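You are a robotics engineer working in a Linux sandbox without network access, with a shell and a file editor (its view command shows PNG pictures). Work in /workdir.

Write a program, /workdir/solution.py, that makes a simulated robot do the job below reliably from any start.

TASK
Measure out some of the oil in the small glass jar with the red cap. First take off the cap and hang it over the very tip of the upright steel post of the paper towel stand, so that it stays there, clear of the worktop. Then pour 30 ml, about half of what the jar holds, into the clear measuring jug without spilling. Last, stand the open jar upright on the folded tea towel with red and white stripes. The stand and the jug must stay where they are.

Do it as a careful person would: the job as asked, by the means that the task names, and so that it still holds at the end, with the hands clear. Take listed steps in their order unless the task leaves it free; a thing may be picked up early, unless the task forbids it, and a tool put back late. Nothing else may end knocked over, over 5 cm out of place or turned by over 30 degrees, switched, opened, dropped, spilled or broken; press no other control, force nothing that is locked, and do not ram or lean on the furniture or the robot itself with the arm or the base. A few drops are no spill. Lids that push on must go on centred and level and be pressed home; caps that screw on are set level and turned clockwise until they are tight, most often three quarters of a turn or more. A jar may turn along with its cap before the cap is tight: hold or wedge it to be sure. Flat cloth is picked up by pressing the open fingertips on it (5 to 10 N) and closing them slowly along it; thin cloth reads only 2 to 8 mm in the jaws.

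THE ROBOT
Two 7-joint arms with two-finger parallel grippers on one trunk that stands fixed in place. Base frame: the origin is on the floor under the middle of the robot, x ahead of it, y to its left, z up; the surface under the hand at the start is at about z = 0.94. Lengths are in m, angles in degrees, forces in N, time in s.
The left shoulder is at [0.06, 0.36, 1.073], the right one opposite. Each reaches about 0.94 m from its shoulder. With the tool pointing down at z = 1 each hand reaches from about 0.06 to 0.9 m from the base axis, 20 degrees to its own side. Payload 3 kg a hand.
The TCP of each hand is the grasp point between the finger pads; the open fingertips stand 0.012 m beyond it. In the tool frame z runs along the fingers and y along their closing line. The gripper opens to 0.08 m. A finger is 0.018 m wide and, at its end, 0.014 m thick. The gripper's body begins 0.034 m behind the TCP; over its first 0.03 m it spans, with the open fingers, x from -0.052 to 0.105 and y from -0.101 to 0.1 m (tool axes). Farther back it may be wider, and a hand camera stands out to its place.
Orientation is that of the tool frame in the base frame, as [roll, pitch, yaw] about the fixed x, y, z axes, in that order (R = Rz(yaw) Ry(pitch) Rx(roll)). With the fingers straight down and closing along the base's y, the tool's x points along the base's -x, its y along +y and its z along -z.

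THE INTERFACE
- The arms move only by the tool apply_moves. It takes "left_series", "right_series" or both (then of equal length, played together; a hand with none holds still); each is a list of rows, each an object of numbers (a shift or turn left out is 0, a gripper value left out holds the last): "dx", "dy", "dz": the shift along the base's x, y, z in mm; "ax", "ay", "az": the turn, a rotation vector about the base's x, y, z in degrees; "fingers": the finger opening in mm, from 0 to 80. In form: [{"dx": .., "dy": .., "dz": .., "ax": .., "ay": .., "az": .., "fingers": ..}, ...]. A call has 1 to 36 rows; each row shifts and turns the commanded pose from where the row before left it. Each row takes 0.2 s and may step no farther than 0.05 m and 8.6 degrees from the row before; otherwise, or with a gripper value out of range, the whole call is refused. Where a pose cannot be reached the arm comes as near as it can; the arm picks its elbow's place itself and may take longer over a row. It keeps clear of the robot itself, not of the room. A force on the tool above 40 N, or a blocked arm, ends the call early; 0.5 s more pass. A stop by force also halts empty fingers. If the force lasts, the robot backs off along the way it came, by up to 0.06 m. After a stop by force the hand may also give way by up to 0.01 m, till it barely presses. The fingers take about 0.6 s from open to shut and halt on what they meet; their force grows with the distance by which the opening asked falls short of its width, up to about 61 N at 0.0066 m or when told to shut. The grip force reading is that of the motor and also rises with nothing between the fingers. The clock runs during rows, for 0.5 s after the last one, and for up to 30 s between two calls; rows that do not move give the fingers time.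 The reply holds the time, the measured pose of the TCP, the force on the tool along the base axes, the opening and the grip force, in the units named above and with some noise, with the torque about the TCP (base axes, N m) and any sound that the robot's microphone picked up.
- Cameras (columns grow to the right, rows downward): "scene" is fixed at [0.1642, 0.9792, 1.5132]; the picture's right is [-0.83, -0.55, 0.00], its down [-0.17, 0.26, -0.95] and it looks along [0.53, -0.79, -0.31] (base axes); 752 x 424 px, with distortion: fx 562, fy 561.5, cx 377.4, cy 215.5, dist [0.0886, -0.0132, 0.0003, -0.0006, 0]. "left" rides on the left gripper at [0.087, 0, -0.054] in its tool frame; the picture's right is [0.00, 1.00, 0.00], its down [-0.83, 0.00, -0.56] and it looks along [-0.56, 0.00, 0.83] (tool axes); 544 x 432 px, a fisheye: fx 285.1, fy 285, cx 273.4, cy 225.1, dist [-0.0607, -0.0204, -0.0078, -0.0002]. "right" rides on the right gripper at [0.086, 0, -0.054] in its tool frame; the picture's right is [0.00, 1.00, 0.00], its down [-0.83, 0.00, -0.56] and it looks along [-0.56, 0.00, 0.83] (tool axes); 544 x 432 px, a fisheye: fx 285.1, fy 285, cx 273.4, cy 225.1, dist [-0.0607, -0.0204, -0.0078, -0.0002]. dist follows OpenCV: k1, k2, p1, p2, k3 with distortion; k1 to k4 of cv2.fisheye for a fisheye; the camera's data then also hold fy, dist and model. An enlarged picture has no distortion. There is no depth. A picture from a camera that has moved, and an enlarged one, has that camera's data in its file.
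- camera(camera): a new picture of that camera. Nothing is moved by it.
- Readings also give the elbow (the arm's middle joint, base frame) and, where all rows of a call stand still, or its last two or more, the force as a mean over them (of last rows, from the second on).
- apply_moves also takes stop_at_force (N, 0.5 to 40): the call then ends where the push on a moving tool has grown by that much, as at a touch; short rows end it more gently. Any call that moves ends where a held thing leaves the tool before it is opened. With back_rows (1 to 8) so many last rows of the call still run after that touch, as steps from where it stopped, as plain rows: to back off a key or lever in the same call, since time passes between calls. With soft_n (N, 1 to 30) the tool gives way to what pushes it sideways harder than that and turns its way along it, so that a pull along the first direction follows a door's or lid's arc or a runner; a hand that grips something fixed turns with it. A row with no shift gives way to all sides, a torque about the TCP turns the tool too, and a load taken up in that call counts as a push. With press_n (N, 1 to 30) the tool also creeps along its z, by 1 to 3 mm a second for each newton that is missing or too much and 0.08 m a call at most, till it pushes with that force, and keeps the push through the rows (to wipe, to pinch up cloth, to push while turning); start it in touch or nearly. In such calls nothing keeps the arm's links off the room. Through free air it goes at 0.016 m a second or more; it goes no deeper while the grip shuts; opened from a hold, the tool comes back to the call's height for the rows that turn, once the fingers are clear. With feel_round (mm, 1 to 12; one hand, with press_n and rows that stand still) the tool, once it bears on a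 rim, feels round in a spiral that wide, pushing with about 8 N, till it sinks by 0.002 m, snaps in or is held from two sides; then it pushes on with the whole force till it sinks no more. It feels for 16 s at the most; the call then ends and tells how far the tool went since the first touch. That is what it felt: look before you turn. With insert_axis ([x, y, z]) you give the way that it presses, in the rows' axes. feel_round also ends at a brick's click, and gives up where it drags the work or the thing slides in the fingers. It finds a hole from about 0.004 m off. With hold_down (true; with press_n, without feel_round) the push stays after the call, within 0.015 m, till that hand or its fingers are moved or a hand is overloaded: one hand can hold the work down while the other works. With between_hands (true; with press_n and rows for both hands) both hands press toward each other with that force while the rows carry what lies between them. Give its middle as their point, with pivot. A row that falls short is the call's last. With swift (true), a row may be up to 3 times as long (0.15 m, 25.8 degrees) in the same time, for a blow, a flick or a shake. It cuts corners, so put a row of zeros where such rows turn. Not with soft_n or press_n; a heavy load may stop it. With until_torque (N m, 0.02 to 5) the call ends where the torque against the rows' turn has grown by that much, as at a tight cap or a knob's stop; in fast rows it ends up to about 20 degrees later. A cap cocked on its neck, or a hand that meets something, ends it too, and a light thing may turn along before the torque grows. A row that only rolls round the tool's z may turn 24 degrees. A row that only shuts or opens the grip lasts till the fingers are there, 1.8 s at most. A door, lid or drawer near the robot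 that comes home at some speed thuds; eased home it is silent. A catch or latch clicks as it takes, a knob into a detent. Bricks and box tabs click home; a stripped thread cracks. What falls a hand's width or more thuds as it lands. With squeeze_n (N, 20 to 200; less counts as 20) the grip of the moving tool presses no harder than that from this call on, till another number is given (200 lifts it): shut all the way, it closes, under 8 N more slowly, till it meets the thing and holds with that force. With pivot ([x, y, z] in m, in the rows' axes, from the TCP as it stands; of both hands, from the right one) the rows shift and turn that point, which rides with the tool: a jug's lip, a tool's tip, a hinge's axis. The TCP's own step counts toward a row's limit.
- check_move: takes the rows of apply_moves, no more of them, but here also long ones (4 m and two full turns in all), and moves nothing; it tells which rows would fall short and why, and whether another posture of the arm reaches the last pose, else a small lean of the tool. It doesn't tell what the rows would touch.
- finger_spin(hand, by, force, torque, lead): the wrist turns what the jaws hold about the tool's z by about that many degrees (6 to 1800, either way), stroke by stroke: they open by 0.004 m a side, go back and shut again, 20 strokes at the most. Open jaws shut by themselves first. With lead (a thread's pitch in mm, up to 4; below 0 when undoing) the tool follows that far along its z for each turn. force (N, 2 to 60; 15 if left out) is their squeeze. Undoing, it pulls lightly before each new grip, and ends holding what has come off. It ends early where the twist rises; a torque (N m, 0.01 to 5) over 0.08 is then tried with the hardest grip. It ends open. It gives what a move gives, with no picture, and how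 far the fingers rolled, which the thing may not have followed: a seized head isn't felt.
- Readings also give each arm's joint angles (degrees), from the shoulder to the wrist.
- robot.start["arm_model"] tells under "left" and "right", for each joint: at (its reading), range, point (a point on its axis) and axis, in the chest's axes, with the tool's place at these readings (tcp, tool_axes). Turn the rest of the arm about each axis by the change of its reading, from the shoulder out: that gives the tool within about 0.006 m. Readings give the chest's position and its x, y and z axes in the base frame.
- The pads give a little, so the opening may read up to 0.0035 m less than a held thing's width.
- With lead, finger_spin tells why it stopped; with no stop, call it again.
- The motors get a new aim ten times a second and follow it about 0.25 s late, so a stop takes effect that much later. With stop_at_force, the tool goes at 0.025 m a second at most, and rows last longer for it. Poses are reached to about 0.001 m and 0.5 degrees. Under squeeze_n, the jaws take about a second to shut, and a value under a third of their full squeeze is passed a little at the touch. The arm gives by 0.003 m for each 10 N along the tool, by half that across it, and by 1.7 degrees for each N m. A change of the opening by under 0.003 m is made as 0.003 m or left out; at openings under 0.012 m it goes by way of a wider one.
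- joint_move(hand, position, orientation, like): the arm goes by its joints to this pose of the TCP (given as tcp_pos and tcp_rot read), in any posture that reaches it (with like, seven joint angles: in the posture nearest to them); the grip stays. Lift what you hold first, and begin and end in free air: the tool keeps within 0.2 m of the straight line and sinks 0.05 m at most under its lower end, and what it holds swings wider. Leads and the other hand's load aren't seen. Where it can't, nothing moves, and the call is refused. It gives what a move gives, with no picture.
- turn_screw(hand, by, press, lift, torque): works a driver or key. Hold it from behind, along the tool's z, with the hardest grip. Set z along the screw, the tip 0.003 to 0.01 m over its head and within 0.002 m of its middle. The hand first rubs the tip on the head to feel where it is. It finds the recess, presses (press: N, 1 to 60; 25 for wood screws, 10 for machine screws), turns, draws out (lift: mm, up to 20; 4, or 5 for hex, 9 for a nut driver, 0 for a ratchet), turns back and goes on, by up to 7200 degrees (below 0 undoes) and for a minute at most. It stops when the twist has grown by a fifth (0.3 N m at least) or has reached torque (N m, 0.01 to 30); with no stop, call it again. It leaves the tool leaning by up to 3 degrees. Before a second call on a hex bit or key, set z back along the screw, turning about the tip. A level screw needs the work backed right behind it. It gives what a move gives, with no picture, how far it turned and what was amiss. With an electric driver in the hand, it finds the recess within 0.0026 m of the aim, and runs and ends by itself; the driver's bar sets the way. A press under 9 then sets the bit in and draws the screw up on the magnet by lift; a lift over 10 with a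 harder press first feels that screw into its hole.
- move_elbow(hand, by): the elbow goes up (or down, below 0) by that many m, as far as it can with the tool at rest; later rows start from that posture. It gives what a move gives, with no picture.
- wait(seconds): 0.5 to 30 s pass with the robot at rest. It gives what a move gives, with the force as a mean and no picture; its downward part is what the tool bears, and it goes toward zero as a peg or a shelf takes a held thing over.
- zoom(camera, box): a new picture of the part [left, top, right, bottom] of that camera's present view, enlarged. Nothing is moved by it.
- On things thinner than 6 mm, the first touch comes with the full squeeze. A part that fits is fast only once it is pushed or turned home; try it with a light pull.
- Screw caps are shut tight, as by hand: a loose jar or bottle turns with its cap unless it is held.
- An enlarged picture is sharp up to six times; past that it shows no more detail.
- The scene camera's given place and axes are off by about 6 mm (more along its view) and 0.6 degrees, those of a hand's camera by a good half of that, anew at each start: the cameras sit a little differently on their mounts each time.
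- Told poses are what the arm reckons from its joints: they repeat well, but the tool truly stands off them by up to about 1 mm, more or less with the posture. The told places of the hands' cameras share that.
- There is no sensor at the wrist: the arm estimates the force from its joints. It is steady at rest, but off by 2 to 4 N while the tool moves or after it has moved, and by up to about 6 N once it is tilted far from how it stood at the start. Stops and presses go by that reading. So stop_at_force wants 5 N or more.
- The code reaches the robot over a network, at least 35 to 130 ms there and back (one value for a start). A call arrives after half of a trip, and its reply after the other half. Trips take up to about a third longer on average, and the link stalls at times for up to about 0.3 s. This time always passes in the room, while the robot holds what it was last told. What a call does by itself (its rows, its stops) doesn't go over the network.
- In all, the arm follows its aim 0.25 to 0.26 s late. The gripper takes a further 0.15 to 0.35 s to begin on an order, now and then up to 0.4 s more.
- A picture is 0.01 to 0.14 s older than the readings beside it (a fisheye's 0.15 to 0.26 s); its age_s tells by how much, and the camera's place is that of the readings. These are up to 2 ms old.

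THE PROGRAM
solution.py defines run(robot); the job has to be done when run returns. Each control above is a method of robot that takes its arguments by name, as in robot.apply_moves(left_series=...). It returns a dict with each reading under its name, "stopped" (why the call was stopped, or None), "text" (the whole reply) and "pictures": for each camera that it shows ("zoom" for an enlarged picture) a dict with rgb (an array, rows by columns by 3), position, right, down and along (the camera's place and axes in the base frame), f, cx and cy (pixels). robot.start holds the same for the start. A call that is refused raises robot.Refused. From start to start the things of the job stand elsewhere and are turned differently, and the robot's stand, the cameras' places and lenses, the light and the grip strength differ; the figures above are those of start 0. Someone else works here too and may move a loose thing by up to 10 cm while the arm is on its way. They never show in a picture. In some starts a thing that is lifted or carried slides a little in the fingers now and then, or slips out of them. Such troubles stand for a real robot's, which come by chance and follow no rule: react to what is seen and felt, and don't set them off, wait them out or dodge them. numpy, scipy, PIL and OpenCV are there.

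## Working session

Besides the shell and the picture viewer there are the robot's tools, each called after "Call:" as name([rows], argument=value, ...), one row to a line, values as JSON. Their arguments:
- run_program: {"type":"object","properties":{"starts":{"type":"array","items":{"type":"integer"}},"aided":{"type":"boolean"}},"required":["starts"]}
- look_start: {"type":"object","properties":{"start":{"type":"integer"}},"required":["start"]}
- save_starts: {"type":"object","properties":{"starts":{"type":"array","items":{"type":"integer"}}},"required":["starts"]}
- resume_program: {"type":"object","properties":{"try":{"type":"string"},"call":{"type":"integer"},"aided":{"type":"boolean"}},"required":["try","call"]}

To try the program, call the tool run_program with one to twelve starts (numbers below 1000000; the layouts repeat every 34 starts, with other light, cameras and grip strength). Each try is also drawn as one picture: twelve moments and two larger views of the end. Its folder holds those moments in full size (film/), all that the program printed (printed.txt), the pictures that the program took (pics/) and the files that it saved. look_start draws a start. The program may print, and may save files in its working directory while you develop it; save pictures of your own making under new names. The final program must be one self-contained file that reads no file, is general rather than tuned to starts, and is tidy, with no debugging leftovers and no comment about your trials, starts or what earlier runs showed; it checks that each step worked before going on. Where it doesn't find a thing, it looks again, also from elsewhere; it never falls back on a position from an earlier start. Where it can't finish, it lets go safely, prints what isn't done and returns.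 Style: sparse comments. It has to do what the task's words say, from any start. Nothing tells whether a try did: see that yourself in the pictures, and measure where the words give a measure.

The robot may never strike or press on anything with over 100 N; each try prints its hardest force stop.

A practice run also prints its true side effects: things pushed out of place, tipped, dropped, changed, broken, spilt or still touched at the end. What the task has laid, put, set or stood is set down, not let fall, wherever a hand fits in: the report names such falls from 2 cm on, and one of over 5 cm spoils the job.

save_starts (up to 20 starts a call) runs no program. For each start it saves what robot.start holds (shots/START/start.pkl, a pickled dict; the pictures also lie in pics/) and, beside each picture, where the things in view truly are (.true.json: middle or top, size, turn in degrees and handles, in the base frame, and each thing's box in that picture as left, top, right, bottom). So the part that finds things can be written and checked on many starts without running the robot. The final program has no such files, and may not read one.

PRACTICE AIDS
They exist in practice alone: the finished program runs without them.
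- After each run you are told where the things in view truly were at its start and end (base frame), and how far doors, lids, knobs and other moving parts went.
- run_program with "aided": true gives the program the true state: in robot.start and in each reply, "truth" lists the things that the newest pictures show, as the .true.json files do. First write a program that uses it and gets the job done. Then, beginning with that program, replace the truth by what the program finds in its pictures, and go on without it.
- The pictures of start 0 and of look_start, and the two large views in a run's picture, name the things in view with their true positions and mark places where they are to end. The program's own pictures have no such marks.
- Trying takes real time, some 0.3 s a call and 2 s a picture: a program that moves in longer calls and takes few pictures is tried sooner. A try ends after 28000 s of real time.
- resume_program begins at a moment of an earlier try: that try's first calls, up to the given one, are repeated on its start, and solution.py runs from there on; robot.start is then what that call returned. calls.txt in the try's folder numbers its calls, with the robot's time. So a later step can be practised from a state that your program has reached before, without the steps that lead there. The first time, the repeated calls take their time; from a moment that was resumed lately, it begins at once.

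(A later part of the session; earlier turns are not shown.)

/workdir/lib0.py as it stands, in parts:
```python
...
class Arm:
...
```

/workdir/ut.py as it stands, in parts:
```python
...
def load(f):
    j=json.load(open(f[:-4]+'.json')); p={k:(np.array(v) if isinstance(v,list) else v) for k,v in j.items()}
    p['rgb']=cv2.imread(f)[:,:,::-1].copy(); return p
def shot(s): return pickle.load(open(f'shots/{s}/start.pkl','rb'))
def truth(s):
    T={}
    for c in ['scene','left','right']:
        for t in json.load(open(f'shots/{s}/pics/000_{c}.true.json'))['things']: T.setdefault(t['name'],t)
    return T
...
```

```bash
cd /workdir; cat src/a_geom.py src/b_arm.py src/c_cam.py src/d_plan.py
```

```text
"""Uncap the oil jar, hang the cap on the post, pour 30 ml into the jug, stand the jar on the towel."""
import warnings

import cv2
import numpy as np
from scipy import ndimage, optimize
from scipy.spatial import distance
from scipy.spatial.transform import Rotation

UP = np.array([0.0, 0.0, 1.0])
OTHER = {"left": "right", "right": "left"}


class Trouble(Exception):
    """A step could not be done."""


# ---------------------------------------------------------------- geometry

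def unit(v):
    v = np.asarray(v, float)
    return v / np.linalg.norm(v, axis=-1, keepdims=True)


def heading(azimuth):
    a = np.radians(azimuth)
    return np.array([np.cos(a), np.sin(a), 0.0])


def azimuth_of(v):
    return float(np.degrees(np.arctan2(v[1], v[0])))


def turn(axis, degrees):
    return Rotation.from_rotvec(unit(axis) * np.radians(degrees)).as_matrix()


def tool_axes(azimuth, pitch):
    """Fingers pointing along azimuth and pitched down, closing level, camera on the lower side."""
    z = heading(azimuth) * np.cos(np.radians(pitch)) - UP * np.sin(np.radians(pitch))
    y = heading(azimuth + 90)
    return np.column_stack([np.cross(y, z), y, z])


def between(a, b, share):
    """The pose that lies a share of the way from pose a to pose b."""
    w = Rotation.from_matrix(b[1] @ a[1].T).as_rotvec()
    return a[0] + share * (b[0] - a[0]), Rotation.from_rotvec(share * w).as_matrix() @ a[1]


def gap(a, b):
    """Distance in m and angle in degrees between two poses."""
    return np.linalg.norm(b[0] - a[0]), np.degrees(Rotation.from_matrix(b[1] @ a[1].T).magnitude())


# ---------------------------------------------------------------- arm model

STRAIGHT_UP = np.radians([0, 0, 0, 0, 0, 180, 0])
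# Link number, centre from the shoulder with the arm straight up, radius.
LINK_BALLS = np.array([
    [2, 0, 0, .12, .06], [2, 0, 0, .17, .06],
    [3, 0, 0, .22, .06], [3, .03, .02, .27, .058], [3, .083, .06, .316, .056], [3, .083, .01, .316, .056],
    [4, .083, -.06, .316, .056], [4, .03, -.015, .37, .058], [4, 0, 0, .42, .06],
    [5, 0, 0, .47, .058], [5, 0, .04, .52, .05], [5, 0, .075, .57, .038], [5, 0, .085, .63, .04],
    [5, 0, .082, .7, .05], [5, 0, .035, .7, .054],
    [6, 0, -.005, .7, .05], [6, .045, 0, .69, .05], [6, .088, 0, .735, .046], [6, .088, 0, .69, .048]])
# Centre in the tool frame and radius; the last four are the fingers.
HAND_BALLS = np.array(
    [[0, y, z, .027] for y in (-.078, -.04, 0, .04, .078) for z in (-.056, -.08)]
    + [[0, 0, -.125, .047], [0, 0, -.16, .047], [0, .062, -.122, .028], [0, -.062, -.122, .028],
       [-.036, 0, -.058, .025], [.09, 0, -.057, .02], [.06, 0, -.078, .013],
       [0, .047, 0, .013], [0, -.047, 0, .013], [0, .053, -.02, .016], [0, -.053, -.02, .016]])


class Arm:
    """Kinematics of one arm; every method takes a stack of postures in radians."""

    def __init__(self, start, hand):
        model = start["arm_model"][hand]
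        axes, origin = np.array(start["chest axes"]).T, np.array(start["chest position"])
        self.limits = np.radians(model["range"]).T
        self.at = np.radians(model["at"])
        self.points = np.array(model["point"]) @ axes.T + origin
        self.axes = unit(np.array(model["axis"]) @ axes.T)
        self.tcp = axes @ model["tcp"] + origin
        self.tool = Rotation.from_matrix(axes @ np.array(model["tool_axes"]).T).as_matrix()
        self.shoulder = self.points[0]
        R, t = self.links(STRAIGHT_UP)
        link = LINK_BALLS[:, 0].astype(int)
        centres = np.einsum("sji,sj->si", R[0, link], LINK_BALLS[:, 1:4] + self.shoulder - t[0, link])
        self.ball_link = np.r_[link, np.full(len(HAND_BALLS), 7)]
        self.ball_at = np.vstack([centres, HAND_BALLS[:, :3] @ self.tool.T + self.tcp])
        self.radii = np.r_[LINK_BALLS[:, 4], HAND_BALLS[:, 3]]

    def links(self, q):
        q = np.atleast_2d(q)
        R, t = [np.tile(np.eye(3), (len(q), 1, 1))], [np.zeros((len(q), 3))]
        for point, axis, angle in zip(self.points, self.axes, (q - self.at).T):
            K = np.cross(np.eye(3), axis)
            r = np.eye(3) + np.sin(angle)[:, None, None] * K + (1 - np.cos(angle))[:, None, None] * (K @ K)
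            t.append(t[-1] + np.einsum("nij,nj->ni", R[-1], point - r @ point))
            R.append(R[-1] @ r)
        return np.stack(R, 1), np.stack(t, 1)

    def pose(self, q):
        R, t = self.links(q)
        return R[:, 7] @ self.tcp + t[:, 7], R[:, 7] @ self.tool

    def balls(self, q):
        R, t = self.links(q)
        return np.einsum("nsij,sj->nsi", R[:, self.ball_link], self.ball_at) + t[:, self.ball_link]

    def solve(self, pose, seeds, steps=60):
        """The postures nearest to the seeds that give the pose, and which of them truly do."""
        q = np.array(np.atleast_2d(seeds), float)
        low, high = self.limits[0] + 0.05, self.limits[1] - 0.05
        for _ in range(steps):
            R, t = self.links(q)
            tcp = R[:, 7] @ self.tcp + t[:, 7]
            twist = Rotation.from_matrix(pose[1] @ (R[:, 7] @ self.tool).transpose(0, 2, 1)).as_rotvec()
            miss = np.hstack([pose[0] - tcp, 0.3 * twist])
            good = np.linalg.norm(miss, axis=1) < 3e-4
            if good.all():
                break
            axes = np.einsum("nkij,kj->nki", R[:, :7], self.axes)
            points = np.einsum("nkij,kj->nki", R[:, :7], self.points) + t[:, :7]
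            J = np.concatenate([np.cross(axes, tcp[:, None] - points), 0.3 * axes], axis=2)
            step = (J @ np.linalg.solve(J.transpose(0, 2, 1) @ J + 2e-4 * np.eye(6), miss[..., None]))[..., 0]
            step *= np.minimum(1, 0.35 / (np.abs(step).max(1, keepdims=True) + 1e-9))
            q = np.clip(q + step * ~good[:, None], low, high)
        return q, good

    def follow(self, q, poses):
        """The postures along straight moves through the poses, and which of the runs get through."""
        q = np.atleast_2d(q)
        last = tuple(x[0] for x in self.pose(q[:1]))
        path, good = [q], np.ones(len(q), bool)
        for pose in poses:
            distance, angle = gap(last, pose)
            count = int(max(distance / 0.025, angle / 8)) + 1
            for share in np.arange(1, count + 1) / count:
                q, reached = self.solve(between(last, pose, share), q, steps=10)
                good &= reached
                path.append(q)
            last = pose
        return np.stack(path, 1), good

    def slack(self, q):
        """How far the nearest joint is from its limit."""
        return np.minimum(q - self.limits[0], self.limits[1] - q).min(-1)


# ---------------------------------------------------------------- pictures

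def project(picture, points):
    """Pixel places of points; those behind the camera fall far outside."""
    d = np.asarray(points, float) - picture["position"]
    x, y, z = d @ picture["right"], d @ picture["down"], d @ picture["along"]
    k = picture.get("dist")
    if picture.get("model") == "fisheye":
        r = np.hypot(x, y) + 1e-12
        t = np.arctan2(r, z)
        seen = t < 1.15
        scale = t * np.polyval([k[3], k[2], k[1], k[0], 1], t * t) / r
    else:
        seen = z > 0.5 * np.hypot(x, y) if k is not None else z > 1e-3
        scale = 1 / np.maximum(z, 1e-3)
        if k is not None:
            scale = scale * np.polyval([k[4], k[1], k[0], 1], (x * x + y * y) * scale ** 2)
    u = picture["cx"] + picture["f"] * x * scale
    v = picture["cy"] + picture.get("fy", picture["f"]) * y * scale
    return np.where(seen[..., None], np.stack([u, v], -1), -1e4)


def sample(picture, points, image=None):
    """Colours at a two-dimensional array of points, nan where the picture shows nothing."""
    image = picture["rgb"] if image is None else image
    uv = project(picture, points).astype(np.float32)
    return cv2.remap(image.astype(np.float32), uv[..., 0], uv[..., 1], cv2.INTER_LINEAR,
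                     borderValue=(np.nan,) * 4)


def level_grid(centre, half, step, z):
    """Points of a level square; rows run along x and columns along y."""
    ticks = np.arange(-round(half / step), round(half / step) + 1) * step
    x, y = np.meshgrid(centre[0] + ticks, centre[1] + ticks, indexing="ij")
    return np.dstack([x, y, np.full_like(x, z)])


# ---------------------------------------------------------------- planning

WORKTOP = 0.94
# The island's furniture, from the worktop's front corner: x range, y range, top.
FURNITURE = np.array([[0.495, 1.10, -3.0, 0.105, 1.14],     # raised bar
                      [0.055, 0.39, -0.84, -0.39, 1.08],    # dish rack
                      [0.000, 0.50, -3.0, -0.84, 1.35]])    # pots and tap
MAST = (-0.05, 0.0, 0.045, 1.7)
LEAST_ROOM = 0.008
GOOD_ROOM = 0.04


class Planner:
    """Chooses postures and paths that keep clear of the room and of the other arm."""

    def __init__(self, start):
        self.arms = {hand: Arm(start, hand) for hand in OTHER}
        self.q = {hand: np.radians(start[hand + "_joint angles"]) for hand in OTHER}
        self.load = {hand: np.zeros((0, 4)) for hand in OTHER}
        self.island = None
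        self.columns = {"mast": MAST}
        self.random = np.random.default_rng(1)

    def balls(self, hand, q):
        arm, load = self.arms[hand], self.load[hand]
        tcp, axes = arm.pose(q)
        held = tcp[:, None] + np.einsum("nij,sj->nsi", axes, load[:, :3])
        return np.hstack([arm.balls(q), held]), np.r_[arm.radii, load[:, 3]]

    def room(self, hand, q, meeting=()):
        """The least clearance of each posture. What is named in meeting may touch fingers and load."""
        arm = self.arms[hand]
        at, radii = self.balls(hand, q)
        body = slice(0, len(arm.radii) - 4)
        z = at[..., 2]

        def least(name, distance):
            return (distance - radii)[:, body if name in meeting else slice(None)].min(1)

        def outside(*excess):
            excess = np.stack(excess)
            return np.linalg.norm(np.maximum(excess, 0), axis=0) + np.minimum(excess.max(0), 0)

        found = [least("worktop", z - WORKTOP)]
        if self.island is not None:
            x, y = np.moveaxis((at - self.island[0]) @ self.island[1], -1, 0)[:2]
            found += [least("furniture", outside(np.maximum(x0 - x, x - x1), np.maximum(y0 - y, y - y1), z - top))
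                      for x0, x1, y0, y1, top in FURNITURE]
        for name, (x, y, radius, top) in self.columns.items():
            found.append(least(name, outside(np.hypot(at[..., 0] - x, at[..., 1] - y) - radius, z - top)))
        others, other_radii = self.balls(OTHER[hand], self.q[OTHER[hand]])
        if "hand" in meeting:
            others, other_radii = others[:, body], other_radii[body]
        apart = distance.cdist(at.reshape(-1, 3), others[0]) - other_radii
        found.append(least("hand", apart.min(1).reshape(z.shape)))
        trunk = arm.shoulder + np.outer([0.17, 0.08, 0, -0.1, -0.2], UP) * [0, 0, 1]
        far = np.r_[arm.ball_link, np.full(len(self.load[hand]), 7)] >= 6
        own = np.concatenate([at[:, :3], np.broadcast_to(trunk[2:], (len(at), 3, 3))], axis=1)
        apart = np.linalg.norm(at[:, far, None] - own[:, None], axis=-1) - radii[far, None] - 0.075
        return np.min(found + [apart.min((1, 2))], axis=0)

    def seeds(self, hand, count):
        arm = self.arms[hand]
        spread = self.random.uniform(-1, 1, (count, 7)) * np.radians([70, 45, 70, 45, 120, 50, 150])
        return np.vstack([self.q[hand], spread + np.radians([20, 0, 0, 90, 0, 60, -45])]).clip(*arm.limits)

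    def choose(self, hand, options, meeting=(), seeds=24):
        """Of (penalty, poses) options, the best one and the posture to begin its straight moves in."""
        arm, best = self.arms[hand], None
        for index in sorted(range(len(options)), key=lambda i: options[i][0]):
            penalty, poses = options[index]
            if best is not None and penalty >= best[0]:
                break
            if max(np.linalg.norm(p - arm.shoulder) for p, _ in poses) > 0.945:
                continue
            q, good = arm.solve(poses[-1], self.seeds(hand, seeds), steps=40)
            q = q[good & (q[:, 3] > np.radians(36))]
            if len(q):
                q = q[self.room(hand, q, meeting) > LEAST_ROOM]
            if not len(q):
                continue
            path, good = arm.follow(q, poses[-2::-1])
            room = self.room(hand, path.reshape(-1, 7), meeting).reshape(path.shape[:2]).min(1)
            good &= (room > LEAST_ROOM) & (path[..., 3].min(1) > np.radians(36))
            cost = (penalty + 3 * np.maximum(0, 1 - room / GOOD_ROOM) ** 2
                    + 2 * np.maximum(0, 1 - arm.slack(path).min(1) / 0.3) ** 2
                    + 0.15 * np.linalg.norm(path[:, -1] - self.q[hand], axis=1))
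            for i in np.flatnonzero(good):
                if best is None or cost[i] < best[0]:
                    best = (cost[i], index, path[i, -1], room[i])
        return best

    def passable(self, hand, a, b, need, upright):
        q = np.linspace(a, b, int(np.abs(b - a).max() / 0.04) + 2)
        if upright is not None and ((self.arms[hand].pose(q)[1] @ upright[0])[:, 2] < upright[1]).any():
            return False
        share = np.linspace(0, 1, len(q)) * np.abs(b - a).max()
        return bool((self.room(hand, q) >= need(q)).all())

    def route(self, hand, goal, upright=None):
        """Postures that lead to the goal by straight moves of the joints."""
        arm, start = self.arms[hand], self.q[hand]
        ends = np.array([start, goal])
        at_ends = self.room(hand, ends) - 0.004
        for margin in (0.03, 0.015):
            def need(q):
                away = np.abs(q[:, None] - ends).max(-1)
                return np.minimum(margin, (at_ends + 0.04 * away).min(1))

            def free(a, b):
                return self.passable(hand, a, b, need, upright)

            if free(start, goal):
                return [goal]
            vias = self.vias(hand, start, goal, upright)
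            vias = vias[self.room(hand, vias) > margin]
            vias = vias[np.argsort(np.linalg.norm(vias[:, None] - ends, axis=-1).sum(1))][:80]
            firsts, lasts = [], []
            for via in vias:
                for side, end in ((firsts, start), (lasts, goal)):
                    if free(end, via):
                        side.append(via)
                if firsts and lasts and firsts[-1] is lasts[-1]:
                    return [via, goal]
            for first in firsts[:12]:
                for last in lasts[:12]:
                    if free(first, last):
                        return [first, last, goal]
        return None

    def vias(self, hand, start, goal, upright):
        """Postures between two others, with the hand drawn up and back."""
        arm = self.arms[hand]
        found = []
        for share in np.repeat([0, 0.25, 0.5, 0.75, 1], 8):
            q = start + share * (goal - start)
            tcp, axes = (x[0] for x in arm.pose(q))
            if upright is not None:
                axes = Rotation.align_vectors([UP], [axes @ upright[0]])[0].as_matrix() @ axes
            tcp = tcp + self.random.uniform(0, 0.2) * UP + self.random.uniform(0, 0.25) * (arm.shoulder - tcp)
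            pose = tcp + self.random.normal(0, 0.03, 3), turn(UP, self.random.normal(0, 15)) @ axes
            q, good = arm.solve(pose, q + self.random.normal(0, 0.2, (4, 7)), steps=20)
            found.append(q[good])
        return np.vstack(found)
```

```bash
cd /workdir; cat ut.py lib0.py lib1.py e5.py t2.py t4.py lay.py
```

```text
import json,pickle,glob,time,sys
for _f in sorted(glob.glob('src/*.py')): exec(compile(open(_f).read(),_f,'exec'))
from mont import mont
np.set_printoptions(precision=4,suppress=True,linewidth=170)
def load(f):
    j=json.load(open(f[:-4]+'.json')); p={k:(np.array(v) if isinstance(v,list) else v) for k,v in j.items()}
    p['rgb']=cv2.imread(f)[:,:,::-1].copy(); return p
def shot(s): return pickle.load(open(f'shots/{s}/start.pkl','rb'))
def truth(s):
    T={}
    for c in ['scene','left','right']:
        for t in json.load(open(f'shots/{s}/pics/000_{c}.true.json'))['things']: T.setdefault(t['name'],t)
    return T
def u8(im,g=1): return (255*(np.clip(np.nan_to_num(im),0,255)/255.)**g).astype(np.uint8)
def save(f,im): cv2.imwrite(f,im[:,:,::-1] if im.ndim==3 else im,[1,92])
import numpy as np, cv2
from scipy.spatial.transform import Rotation as Rot
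def unit(v):
    v=np.asarray(v,float); return v/np.linalg.norm(v)
def rotv(v): return Rot.from_rotvec(v).as_matrix()
def tool_R(az,pitch,cam_up=False):
    a,p=np.radians([az,pitch])
    z=np.array([np.cos(a)*np.cos(p),np.sin(a)*np.cos(p),-np.sin(p)])
    y=np.array([-np.sin(a),np.cos(a),0.])
    if cam_up: y=-y
    return np.column_stack([np.cross(y,z),y,z])
def eul(R): return Rot.from_matrix(R).as_euler('xyz',degrees=True).tolist()
def mat(e): return Rot.from_euler('xyz',e,degrees=True).as_matrix()
class Arm:
    def __init__(s,start,side):
        m=start['arm_model'][side]
        C=np.array(start['chest axes']).T; c=np.array(start['chest position'])
        s.at=np.radians(m['at']); s.lim=np.radians(m['range'])
        s.pt=np.array(m['point'])@C.T+c; s.ax=np.array(m['axis'])@C.T; s.ax/=np.linalg.norm(s.ax,axis=1)[:,None]
        s.tcp=C@np.array(m['tcp'])+c; s.R=C@np.array(m['tool_axes']).T
    def fk(s,q):
        R=np.eye(3); t=np.zeros(3); P=[];A=[]
        for i in range(7):
            P.append(R@s.pt[i]+t); A.append(R@s.ax[i])
            r=rotv(s.ax[i]*(q[i]-s.at[i])); t=R@(s.pt[i]-r@s.pt[i])+t; R=R@r
        return R@s.tcp+t,R@s.R,np.array(P),np.array(A)
    def ik(s,p,R,q0,n=100):
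        q=np.array(q0,float)
        for _ in range(n):
            t,Q,P,A=s.fk(q)
            e=np.r_[p-t,0.3*Rot.from_matrix(R@Q.T).as_rotvec()]
            if np.linalg.norm(e)<2e-4: return q
            J=np.vstack([np.cross(A,t-P).T,0.3*A.T])
            d=J.T@np.linalg.solve(J@J.T+1e-4*np.eye(6),e)
            q=np.clip(q+d*min(1,0.3/np.abs(d).max()),s.lim[:,0]+.03,s.lim[:,1]-.03)
        return None
class Bot:
    def __init__(s,robot):
        s.r=robot; s.last=robot.start; s.verbose=True
        s.truth={}
        s.note(robot.start)
    def note(s,r):
        if 'left_tcp_pos' in r: s.last=r
        for t in r.get('truth') or []:
            s.truth[t['name']]=t
        return r
    def call(s,name,**k):
        r=getattr(s.r,name)(**k); s.note(r)
        return r
    def pose(s,h): return np.array(s.last[h+'_tcp_pos']),mat(s.last[h+'_tcp_rot'])
    def q(s,h): return np.radians(s.last[h+'_joint angles'])
    def show(s,h,tag=''):
        l=s.last; print(tag,'t',l['time_s'],h,l[h+'_tcp_pos'],l[h+'_tcp_rot'],'F',l[h+'_contact_force'],'T',l[h+'_ft_torque'],'w',l[h+'_grip_width'],l[h+'_finger_force'],'q',l[h+'_joint angles'],'stop',l['stopped'])
    def move(s,h,p=None,R=None,step=.03,turn=6,**k):
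        p0,R0=s.pose(h)
        d=np.zeros(3) if p is None else np.array(p)-p0
        w=np.zeros(3) if R is None else Rot.from_matrix(R@R0.T).as_rotvec(degrees=True)
        n=max(1,int(np.ceil(max(np.linalg.norm(d)/step,np.linalg.norm(w)/turn))))
        row=dict(zip(['dx','dy','dz','ax','ay','az'],map(float,np.r_[d*1000,w]/n)))
        while n>0:
            r=s.call('apply_moves',**{h+'_series':[row]*min(n,36)},**k); n-=36
            if r['stopped']: break
        s.show(h,'move'); return r
    def grip(s,h,mm,**k):
        r=s.call('apply_moves',**{h+'_series':[{'fingers':mm}]+[{}]*2},**k); s.show(h,'grip'); return r
    def jm(s,h,p,R,like=None):
        k={} if like is None else {'like':[float(x) for x in like]}
        r=s.call('joint_move',hand=h,position=[float(x) for x in p],orientation=eul(R),**k); s.show(h,'jm'); return r
def tr(b,*names):
    b.call('camera',camera='scene')
    for n in names or ('spice jar','lid'): print('   ',b.truth[n])
def zoom_at(b,cam,p,half):
    pic=b.call('camera',camera='scene')['pictures']['scene']
    d=np.array(p)-pic['position']; z=d@pic['along']
    u=pic['cx']+pic['f']*d@pic['right']/z; v=pic['cy']+pic['f']*d@pic['down']/z
    return b.call('zoom',camera=cam,box=[int(u-half*1.77),int(max(0,v-half)),int(u+half*1.77),int(v+half)])
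def project(pic,P):
    d=np.atleast_2d(P)-pic['position']
    x,y,z=d@pic['right'],d@pic['down'],d@pic['along']
    k=pic.get('dist')
    if pic.get('model')=='fisheye':
        r=np.hypot(x,y)+1e-12; t=np.arctan2(r,z); t2=t*t
        s=t*(1+t2*(k[0]+t2*(k[1]+t2*(k[2]+t2*k[3]))))/r
        x,y=x*s,y*s
    else:
        x,y=x/z,y/z
        if k is not None:
            r2=x*x+y*y; g=1+r2*(k[0]+r2*(k[1]+r2*k[4]))
            x,y=x*g+2*k[2]*x*y+k[3]*(r2+2*x*x),y*g+k[2]*(r2+2*y*y)+2*k[3]*x*y
    return np.column_stack([pic['cx']+pic['f']*x,pic['cy']+pic.get('fy',pic['f'])*y])
def look(b):
    r=b.call('zoom',camera='right',box=[190,110,356,340])
    print(b.truth['spice jar'],b.truth['measuring jug'])
def run(robot):
    b=Bot(robot)
    home=np.array([.45,0,1.21]); R0=tool_R(-90,0)
    Rc=tool_R(70,34); cam=np.array([.45,0,1.215])-.17*np.array([np.cos(np.radians(70)),np.sin(np.radians(70)),0])
    b.move('right',cam-Rc@[.086,0,-.054],Rc)
    b.call('camera',camera='right')
    look(b)
    lip=np.array([-.064,0,.017]); L=np.array([.59,.243,1.115])
    for th in (60,66,70,74,78,82):
        R=tool_R(-90,45)
        b.move('left',L+[0,0,.04]-R@lip,R)
        p,R=b.pose('left')
        n=int((th-45)/1.5)+1
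        b.call('apply_moves',left_series=[{'ax':(th-45)/n,'dz':-40/n}]*n,pivot=(R@lip).tolist()); b.show('left')
        zoom_at(b,'scene',L-[0,0,.03],50)
        r=b.call('wait',seconds=4); print(r['text'][-200:])
        zoom_at(b,'scene',L-[0,0,.03],50)
        b.call('camera',camera='left')
        p,R=b.pose('left')
        b.call('apply_moves',left_series=[{'ax':-(th-45)/8,'dz':40/8}]*8,pivot=(R@lip).tolist()); b.show('left')
        b.move('left',home,R0)
        b.call('wait',seconds=1)
        look(b)
exec(open('ut.py').read())
POLY=np.array([[0,-.6],[0,0],[.235,.35],[.745,.35],[.93,.13]])
def warm(pic):
    c=pic['rgb'].astype(np.float32)
    return np.clip(((c[...,0]-c[...,2])/(c[...,0]+c[...,2]+20)-.15)/.2,0,1)
def fit(pics):
    pts=[];nr=[]
    for a,b in zip(POLY[:-1],POLY[1:]):
        n=int(np.linalg.norm(b-a)/.02); t=unit(b-a)
        for s in (np.arange(n)+.5)/n: pts.append(a+s*(b-a)); nr.append([-t[1],t[0]])
    pts=np.array(pts);nr=np.array(nr)
    G=level_grid([.6,0],1.2,.005,.94)
    W=[sample(p,G,warm(p)) for p in pics]
    W=np.nanmean(W,0); W=np.nan_to_num(W,nan=.5)
    def score(x,y,a,W,off):
        c,s=np.cos(a),np.sin(a); R=np.array([[c,-s],[s,c]])
        o=np.stack([x,y],-1)[...,None,:]
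        f=lambda P: ndimage.map_coordinates(W,np.moveaxis((o+P@R.T-G[0,0,:2])/.005,-1,0),order=1,cval=.5)
        return (f(pts+off*nr)-f(pts-off*nr)).mean(-1)
    X,Y=np.meshgrid(np.arange(-.1,.7,.015),np.arange(-.6,.6,.015)); best=(-1,)
    for a in np.radians(np.arange(-60,61,3)):
        S=score(X,Y,a,W,.015); k=S.argmax()
        if S.flat[k]>best[0]: best=(S.flat[k],X.flat[k],Y.flat[k],a)
    Wb=cv2.GaussianBlur(W,(0,0),1.5)
    r=optimize.minimize(lambda v:-score(v[0],v[1],v[2],Wb,.006),best[1:],method='Nelder-Mead',options={'initial_simplex':np.array(best[1:])+np.vstack([np.zeros(3),np.diag([.01,.01,.02])])})
    return r.x,best[0],-r.fun
F={}
warnings.simplefilter('ignore')
for s in range(40):
    P=shot(s)['pictures']; x,a,b=fit([P['left'],P['right']]); F[s]=x
    T=truth(s); c,sn=np.cos(x[2]),np.sin(x[2]); loc=lambda n:((np.array(T[n]['centre'][:2])-x[:2])@np.array([[c,-sn],[sn,c]])).round(3)
    print(s,x[:2],round(np.degrees(x[2]),1),round(a,2),round(b,2),'jar',loc('lid'),'stand',loc('paper towel stand'),'jug',loc('measuring jug'),'towel',loc('folded tea towel'),loc('drinking glass') if 'drinking glass' in T else '')
pickle.dump(F,open('isl.pkl','wb'))
exec(open('ut.py').read())
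F=pickle.load(open('isl.pkl','rb'))
def setup(s):
    d=shot(s); T=truth(s); pl=Planner(d); x=F[s]
    pl.island=(np.array([x[0],x[1],0]),turn(UP,np.degrees(x[2])))
    jug=np.array(T['measuring jug']['centre']); h=np.array(T['measuring jug']['handles'][0]); jug=jug-unit((h-jug)*[1,1,0])*0.0
    st=T['paper towel stand']['centre']
    pl.columns['jug']=(jug[0],jug[1],.108,1.085); pl.columns['post']=(st[0],st[1],.022,1.262)
    return pl,T,jug
if __name__=='__main__':
  for s in range(34):
    pl,T,jug=setup(s); t0=time.time()
    pl.q['right']=np.radians([0,-45,0,140,0,90,0])
    tw=np.array(T['folded tea towel']['centre']); tw[2]=.957
    res=[]
    for pitch in (45,55,65):
        opts=[];meta=[]
        back=unit((pl.arms['left'].shoulder-tw)*[1,1,0]); az0=azimuth_of(-back)
        for dx in (0,.015,.03,.045):
          for dy in (0,.025,-.025):
            for da in (0,20,-20,40,-40):
                p=tw+dx*back+dy*np.cross(back,UP)+.098*UP; R=tool_axes(az0+da,pitch)
                opts.append((np.hypot(dx,dy)*30+abs(da)*.003,[(p+.1*UP+.06*back,R),(p+.06*UP,R),(p,R)])); meta.append((dx,dy,da))
        b=pl.choose('left',opts,('worktop',))
        res.append(None if b is None else (round(b[0],2),meta[b[1]],round(b[3],3)))
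    print(s,res,round(time.time()-t0,1),flush=True)
import json,pickle,numpy as np
for s in range(40):
    T={}
    for c in ['scene','left','right']:
        for t in json.load(open(f'shots/{s}/pics/000_{c}.true.json'))['things']:
            T.setdefault(t['name'],t); T[t['name']].setdefault('cams',[]).append(c[0])
    d=pickle.load(open(f'shots/{s}/start.pkl','rb'))
    print(s, 'L',d['left_tcp_pos'],'R',d['right_tcp_pos'], 'cam',d['pictures']['scene']['position'])
    for n,t in T.items():
        print('    ',n,t['centre'],t['size'],t['yaw'],t['foot_top_z'],t.get('handles',''),''.join(t['cams']))
```

```bash
cd /workdir; cat mm.py mont.py; python3 mm.py v/a.jpg 3 1 shots/0/pics/000_left.png shots/0/pics/000_right.png shots/18/pics/000_left.png shots/18/pics/000_right.png shots/6/pics/000_left.png shots/6/pics/000_right.png; python3 -c "
import json
for t in json.load(open('shots/0/pics/000_left.true.json'))['things']: print(t)
"; ls runs/*/pics
```

```text
import sys,cv2,glob
from mont import mont
# usage: mm.py out cols scale files...
fs=sys.argv[4:]; ims=[]
for f in fs:
    i=cv2.imread(f); cv2.putText(i,'/'.join(f.split('/')[-3::2])[:-4],(3,16),0,0.5,(0,255,255),1); ims.append(i)
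cv2.imwrite(sys.argv[1],mont(ims,int(sys.argv[2]),float(sys.argv[3])),[1,93])
import sys,cv2,numpy as np,pickle
def mont(ims,cols,scale=1.0):
    ims=[cv2.resize(i,None,fx=scale,fy=scale,interpolation=cv2.INTER_AREA if scale<1 else cv2.INTER_CUBIC) for i in ims]
    h=max(i.shape[0] for i in ims); w=max(i.shape[1] for i in ims)
    rows=(len(ims)+cols-1)//cols
    o=np.zeros((rows*h,cols*w,3),np.uint8)
    for k,i in enumerate(ims):
        o[k//cols*h:k//cols*h+i.shape[0],k%cols*w:k%cols*w+i.shape[1]]=i
    return o
if __name__=='__main__':
    for cam in ['scene','left','right']:
        for b in range(0,36,12):
            ims=[]
            for s in range(b,b+12):
                i=cv2.imread(f'shots/{s}/pics/000_{cam}.png'); cv2.putText(i,str(s),(5,25),0,0.9,(0,255,255),2); ims.append(i)
            cv2.imwrite(f'v/{cam}_{b}.jpg',mont(ims,3 if cam=='scene' else 4,0.85),[1,92])
{'name': 'spice jar', 'centre': [0.558, 0.074, 0.991], 'size': [0.046, 0.046, 0.103], 'yaw': 145.0, 'tilt': 0, 'foot_top_z': [0.94, 1.043], 'box': [177, 160, 208, 193]}
{'name': 'lid', 'centre': [0.558, 0.074, 1.037], 'size': [0.039, 0.039, 0.018], 'yaw': 145.0, 'tilt': 0, 'foot_top_z': [1.028, 1.046], 'box': [171, 179, 195, 203]}
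{'name': 'paper towel stand', 'centre': [0.634, -0.161, 1.097], 'size': [0.15, 0.15, 0.314], 'yaw': 150.0, 'tilt': 0, 'foot_top_z': [0.94, 1.254], 'box': [46, 173, 144, 316]}
{'name': 'measuring jug', 'centre': [0.55, 0.274, 1.012], 'size': [0.173, 0.12, 0.145], 'yaw': -116.0, 'tilt': 0, 'foot_top_z': [0.94, 1.085], 'handles': [[0.515, 0.201, 1.02]], 'box': [249, 144, 348, 234]}
{'name': 'folded tea towel', 'centre': [0.87, 0.37, 0.948], 'size': [0.166, 0.216, 0.017], 'yaw': 144.0, 'tilt': 0, 'foot_top_z': [0.94, 0.957], 'box': [276, 243, 374, 313]}
runs/003_start0/pics:
000_left.json
000_left.png
000_right.json
000_right.png
000_scene.json
000_scene.png
001_zoom.json
001_zoom.png
002_zoom.json
002_zoom.png
003_zoom.json
003_zoom.png
004_zoom.json
004_zoom.png
009_right.json
009_right.png
010_zoom.json
010_zoom.png
011_zoom.json
011_zoom.png
014_right.json
014_right.png
015_zoom.json
015_zoom.png
016_scene.json
016_scene.png

runs/004_start24/pics:
000_left.json
000_left.png
000_right.json
000_right.png
000_scene.json
000_scene.png
005_right.json
005_right.png
007_right.json
007_right.png
010_zoom.json
010_zoom.png
013_scene.json
013_scene.png
014_left.json
014_left.png
015_zoom.json
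015_zoom.png
018_left.json
018_left.png
019_zoom.json
019_zoom.png
020_scene.json
020_scene.png
031_scene.json
031_scene.png
034_scene.json
034_scene.png
035_zoom.json
035_zoom.png

runs/005_start24/pics:
035_scene.json
035_scene.png
039_scene.json
039_scene.png
042_scene.json
042_scene.png
045_scene.json
045_scene.png
048_scene.json
048_scene.png
051_scene.json
051_scene.png
054_scene.json
054_scene.png
055_scene.json
055_scene.png
056_zoom.json
056_zoom.png

runs/006_start24/pics:
038_zoom.json
038_zoom.png
040_scene.json
040_scene.png
041_right.json
041_right.png
043_scene.json
043_scene.png
045_scene.json
045_scene.png
054_right.json
054_right.png
055_scene.json
055_scene.png
056_zoom.json
056_zoom.png
058_scene.json
058_scene.png
061_right.json
061_right.png
062_zoom.json
062_zoom.png
065_right.json
065_right.png
066_scene.json
066_scene.png
068_scene.json
068_scene.png
070_right.json
070_right.png
071_scene.json
071_scene.png
072_zoom.json
072_zoom.png
073_scene.json
073_scene.png

runs/007_start24/pics:
081_right.json
081_right.png
082_zoom.json
082_zoom.png
086_scene.json
086_scene.png
087_zoom.json
087_zoom.png
089_scene.json
089_scene.png
090_zoom.json
090_zoom.png
091_left.json
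091_left.png
096_zoom.json
096_zoom.png
100_scene.json
100_scene.png
101_zoom.json
101_zoom.png
103_scene.json
103_scene.png
104_zoom.json
104_zoom.png
105_left.json
105_left.png
110_zoom.json
110_zoom.png
114_scene.json
114_scene.png
115_zoom.json
115_zoom.png
117_scene.json
117_scene.png
118_zoom.json
118_zoom.png
119_left.json
119_left.png
123_zoom.json
123_zoom.png
127_scene.json
127_scene.png
128_zoom.json
128_zoom.png
130_scene.json
130_scene.png
131_zoom.json
131_zoom.png
132_left.json
132_left.png
136_zoom.json
136_zoom.png
140_scene.json
140_scene.png
141_zoom.json
141_zoom.png
143_scene.json
143_scene.png
144_zoom.json
144_zoom.png
145_left.json
145_left.png
149_zoom.json
149_zoom.png
153_scene.json
153_scene.png
154_zoom.json
154_zoom.png
156_scene.json
156_scene.png
157_zoom.json
157_zoom.png
158_left.json
158_left.png
162_zoom.json
162_zoom.png
```

View /workdir/v/a.jpg

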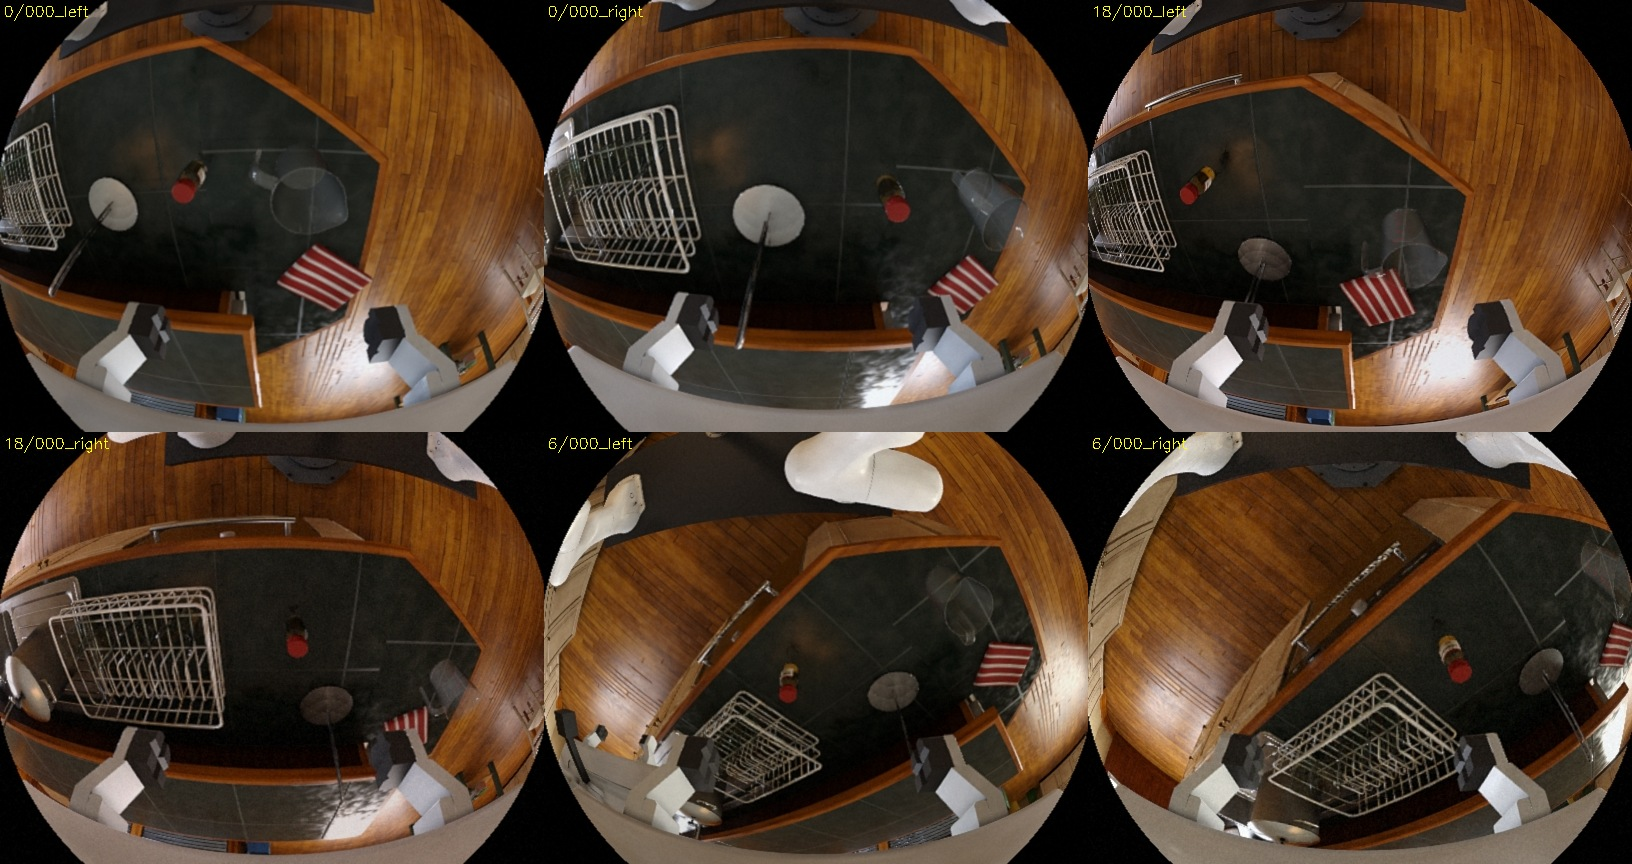

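```bash
cd /workdir; python3 mm.py v/a.jpg 3 1 runs/006_start24/pics/054_right.png runs/006_start24/pics/061_right.png runs/006_start24/pics/062_zoom.png runs/006_start24/pics/070_right.png runs/007_start24/pics/081_right.png runs/007_start24/pics/162_zoom.png; python3 - <<'E'
import json,glob,collections
c=collections.Counter()
for f in glob.glob('shots/*/pics/*.true.json'):
    for t in json.load(open(f))['things']: c[t['name']]+=1
print(c)
E
cat runs/007_start24/pics/162_zoom.json; cat runs/007_start24/pics/081_right.json; cat runs/007_start24/calls.txt | tail -15
```

```text
Counter({'spice jar': 120, 'lid': 120, 'paper towel stand': 120, 'measuring jug': 120, 'folded tea towel': 120, 'drinking glass': 24})
{"position": [0.3927, -0.1608, 1.2156], "right": [-0.9395, 0.3424, -0.0007], "down": [-0.0007, 0.0002, 1.0], "along": [0.3424, 0.9395, 0.0], "f": 605.0, "cx": 272.7, "cy": 272.0, "age_s": 0.202}{"position": [0.393, -0.1603, 1.2156], "right": [-0.94, 0.341, -0.0011], "down": [-0.0009, 0.0005, 1.0], "along": [0.341, 0.94, -0.0002], "f": 285.1, "cx": 273.4, "cy": 225.1, "fy": 285.0, "dist": [-0.0607, -0.0204, -0.0078, -0.0002], "model": "fisheye", "age_s": 0.208}124 193.6 s apply_moves
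125 195.2 s wait
126 195.3 s zoom
127 198.5 s apply_moves
128 204.2 s apply_moves
129 204.3 s camera
130 204.4 s zoom
131 209.0 s wait
132 209.2 s camera
133 209.3 s zoom
134 209.4 s camera
135 211.7 s apply_moves
136 214.7 s apply_moves
137 216.6 s wait
138 216.7 s zoom
```

View /workdir/v/a.jpg

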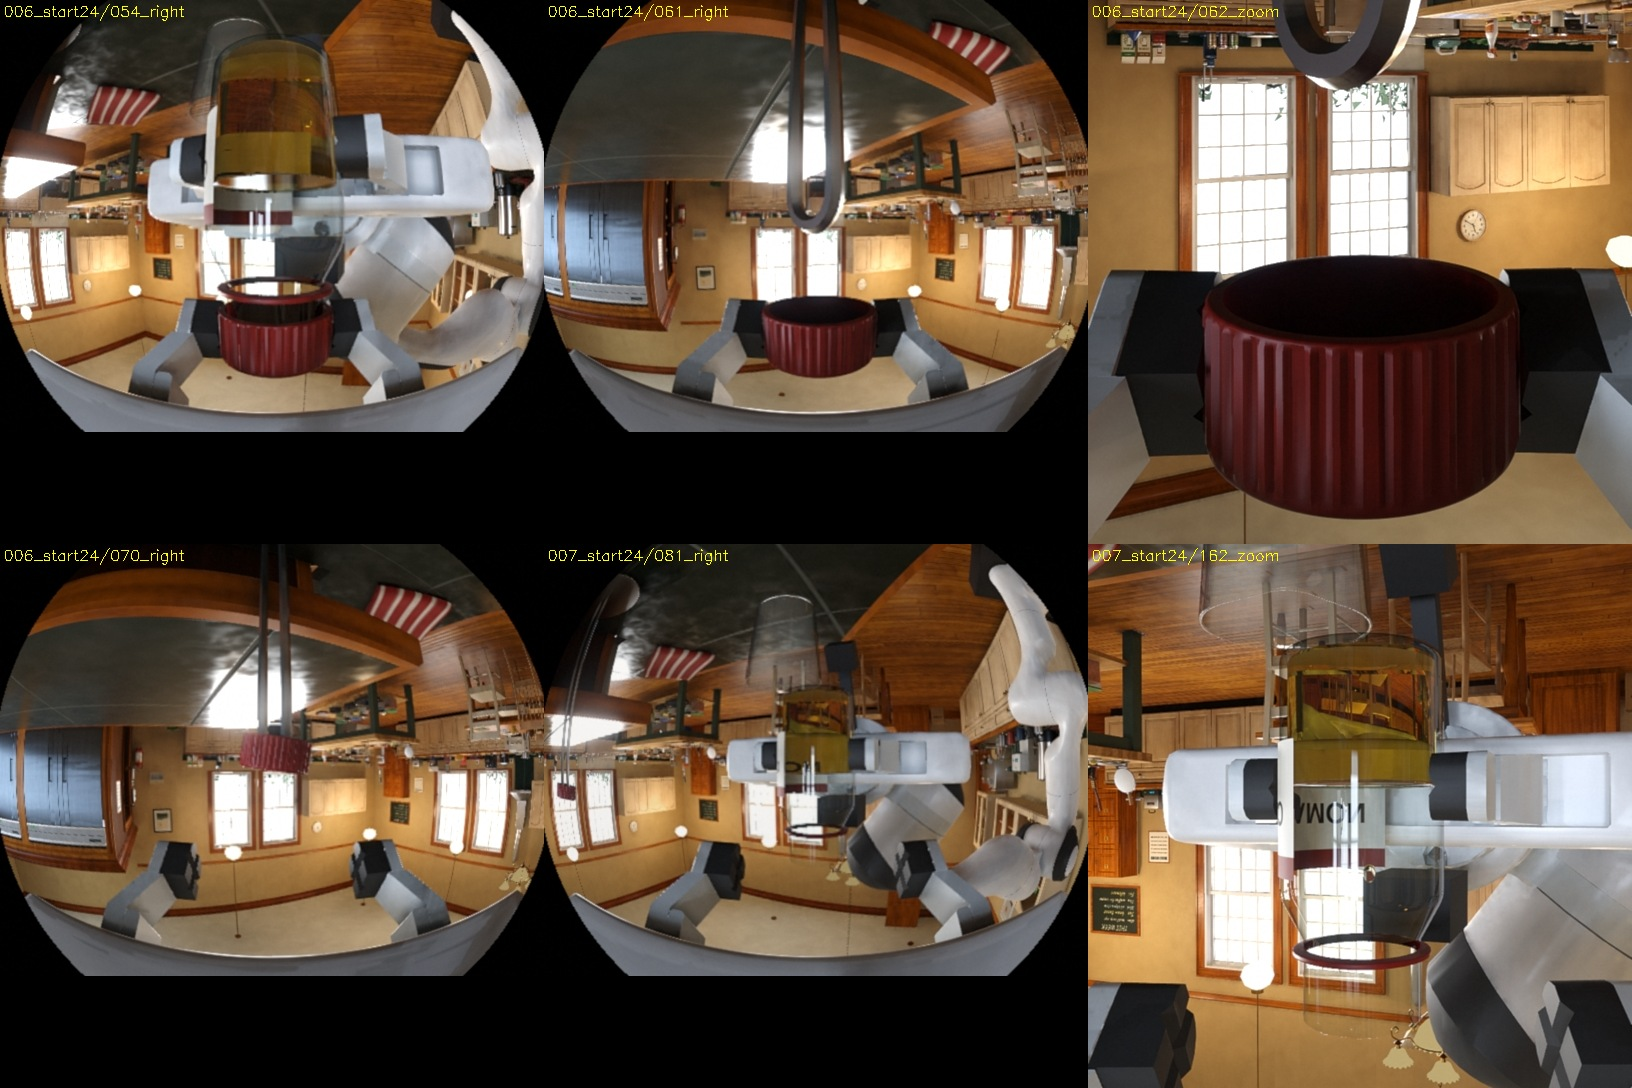

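```bash
cd /workdir; python3 mm.py v/a.jpg 3 1 runs/007_start24/pics/091_left.png runs/007_start24/pics/158_left.png runs/007_start24/pics/154_zoom.png runs/004_start24/pics/005_right.png runs/004_start24/pics/014_left.png runs/003_start0/pics/003_zoom.png; python3 - <<'E'
exec(open('ut.py').read())
for s in range(0,40,3):
    d=shot(s); T=truth(s); a=Arm(d,'left'); print(s,a.shoulder,d['chest position'],d['left_tcp_pos'],d['right_tcp_pos'],T['paper towel stand']['centre'],T['lid']['centre'],T['measuring jug']['centre'], T.get('drinking glass'))
E
```

```text
0 [0.0601 0.36   1.073 ] [-0.0, -0.0, 1.073] [0.4275, 0.2296, 1.413] [0.4065, -0.0623, 1.3736] [0.634, -0.161, 1.097] [0.558, 0.074, 1.037] [0.55, 0.274, 1.012] None
3 [0.0599 0.3601 1.0732] [-0.0002, 0.0001, 1.0732] [0.3953, 0.1124, 1.4217] [0.4491, -0.2494, 1.3741] [0.805, -0.069, 1.097] [0.533, -0.196, 1.037] [0.646, 0.171, 1.012] {'name': 'drinking glass', 'centre': [0.547, -0.48, 1.022], 'size': [0.074, 0.072, 0.115], 'yaw': 180.0, 'tilt': 0, 'foot_top_z': [0.964, 1.08], 'box': [360, 180, 380, 215]}
6 [0.06  0.36  1.073] [0.0001, 0.0, 1.073] [0.1845, 0.2806, 1.4842] [0.3336, 0.0347, 1.3738] [0.621, 0.501, 1.097] [0.543, 0.214, 1.037] [0.306, 0.588, 1.012] None
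9 [0.06   0.36   1.0729] [-0.0, -0.0, 1.0729] [0.4523, 0.1759, 1.4004] [0.3892, -0.1306, 1.4063] [0.813, -0.215, 1.097] [0.642, -0.063, 1.037] [0.665, 0.217, 1.012] None
12 [0.06   0.3601 1.0729] [-0.0001, 0.0001, 1.0729] [0.2875, 0.1737, 1.4962] [0.4626, -0.1452, 1.3741] [0.733, -0.202, 1.097] [0.556, -0.006, 1.037] [0.653, 0.138, 1.012] None
15 [0.06   0.3599 1.0729] [-0.0001, -0.0001, 1.0729] [0.459, 0.2895, 1.4118] [0.4719, -0.1115, 1.3741] [0.636, 0.025, 1.097] [0.463, 0.0, 1.037] [0.591, 0.236, 1.012] None
18 [0.06   0.3599 1.073 ] [-0.0, -0.0001, 1.073] [0.434, 0.2178, 1.4316] [0.3621, -0.1925, 1.4585] [0.829, -0.043, 1.097] [0.576, -0.144, 1.037] [0.726, 0.298, 1.012] None
21 [0.0602 0.3602 1.073 ] [0.0001, 0.0002, 1.073] [0.3793, 0.1577, 1.4182] [0.4573, -0.1615, 1.3742] [0.694, -0.122, 1.097] [0.526, -0.02, 1.037] [0.63, 0.202, 1.012] None
24 [0.0601 0.3599 1.0729] [-0.0, -0.0001, 1.0729] [0.3065, 0.1383, 1.4863] [0.3128, -0.1246, 1.4821] [0.786, -0.054, 1.097] [0.482, -0.079, 1.037] [0.59, 0.233, 1.012] None
27 [0.06   0.3601 1.0731] [-0.0001, 0.0001, 1.0731] [0.373, 0.1707, 1.4456] [0.3039, -0.1429, 1.4829] [0.762, -0.133, 1.097] [0.543, -0.053, 1.037] [0.584, 0.165, 1.012] None
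30 [0.0601 0.3601 1.073 ] [0.0, 0.0001, 1.073] [0.3108, 0.1269, 1.4759] [0.3544, -0.2065, 1.4576] [0.782, -0.264, 1.097] [0.63, -0.121, 1.037] [0.583, 0.257, 1.012] None
33 [0.06   0.3598 1.0729] [0.0, -0.0002, 1.0729] [0.2994, 0.1528, 1.4787] [0.3104, -0.1285, 1.4825] [0.821, -0.065, 1.097] [0.685, -0.083, 1.037] [0.649, 0.185, 1.012] None
36 [0.06   0.3599 1.0729] [-0.0001, -0.0001, 1.0729] [0.3183, 0.1091, 1.439] [0.4473, -0.1875, 1.4171] [0.721, -0.168, 1.097] [0.46, -0.099, 1.037] [0.475, 0.14, 1.012] None
39 [0.0599 0.3599 1.073 ] [-0.0001, -0.0001, 1.073] [0.4025, 0.08, 1.3741] [0.5256, -0.2386, 1.3738] [0.662, 0.005, 1.097] [0.483, -0.245, 1.037] [0.519, 0.245, 1.012] {'name': 'drinking glass', 'centre': [0.447, -0.43, 1.022], 'size': [0.074, 0.072, 0.115], 'yaw': 180.0, 'tilt': 0, 'foot_top_z': [0.964, 1.08], 'box': [268, 185, 291, 224]}
```

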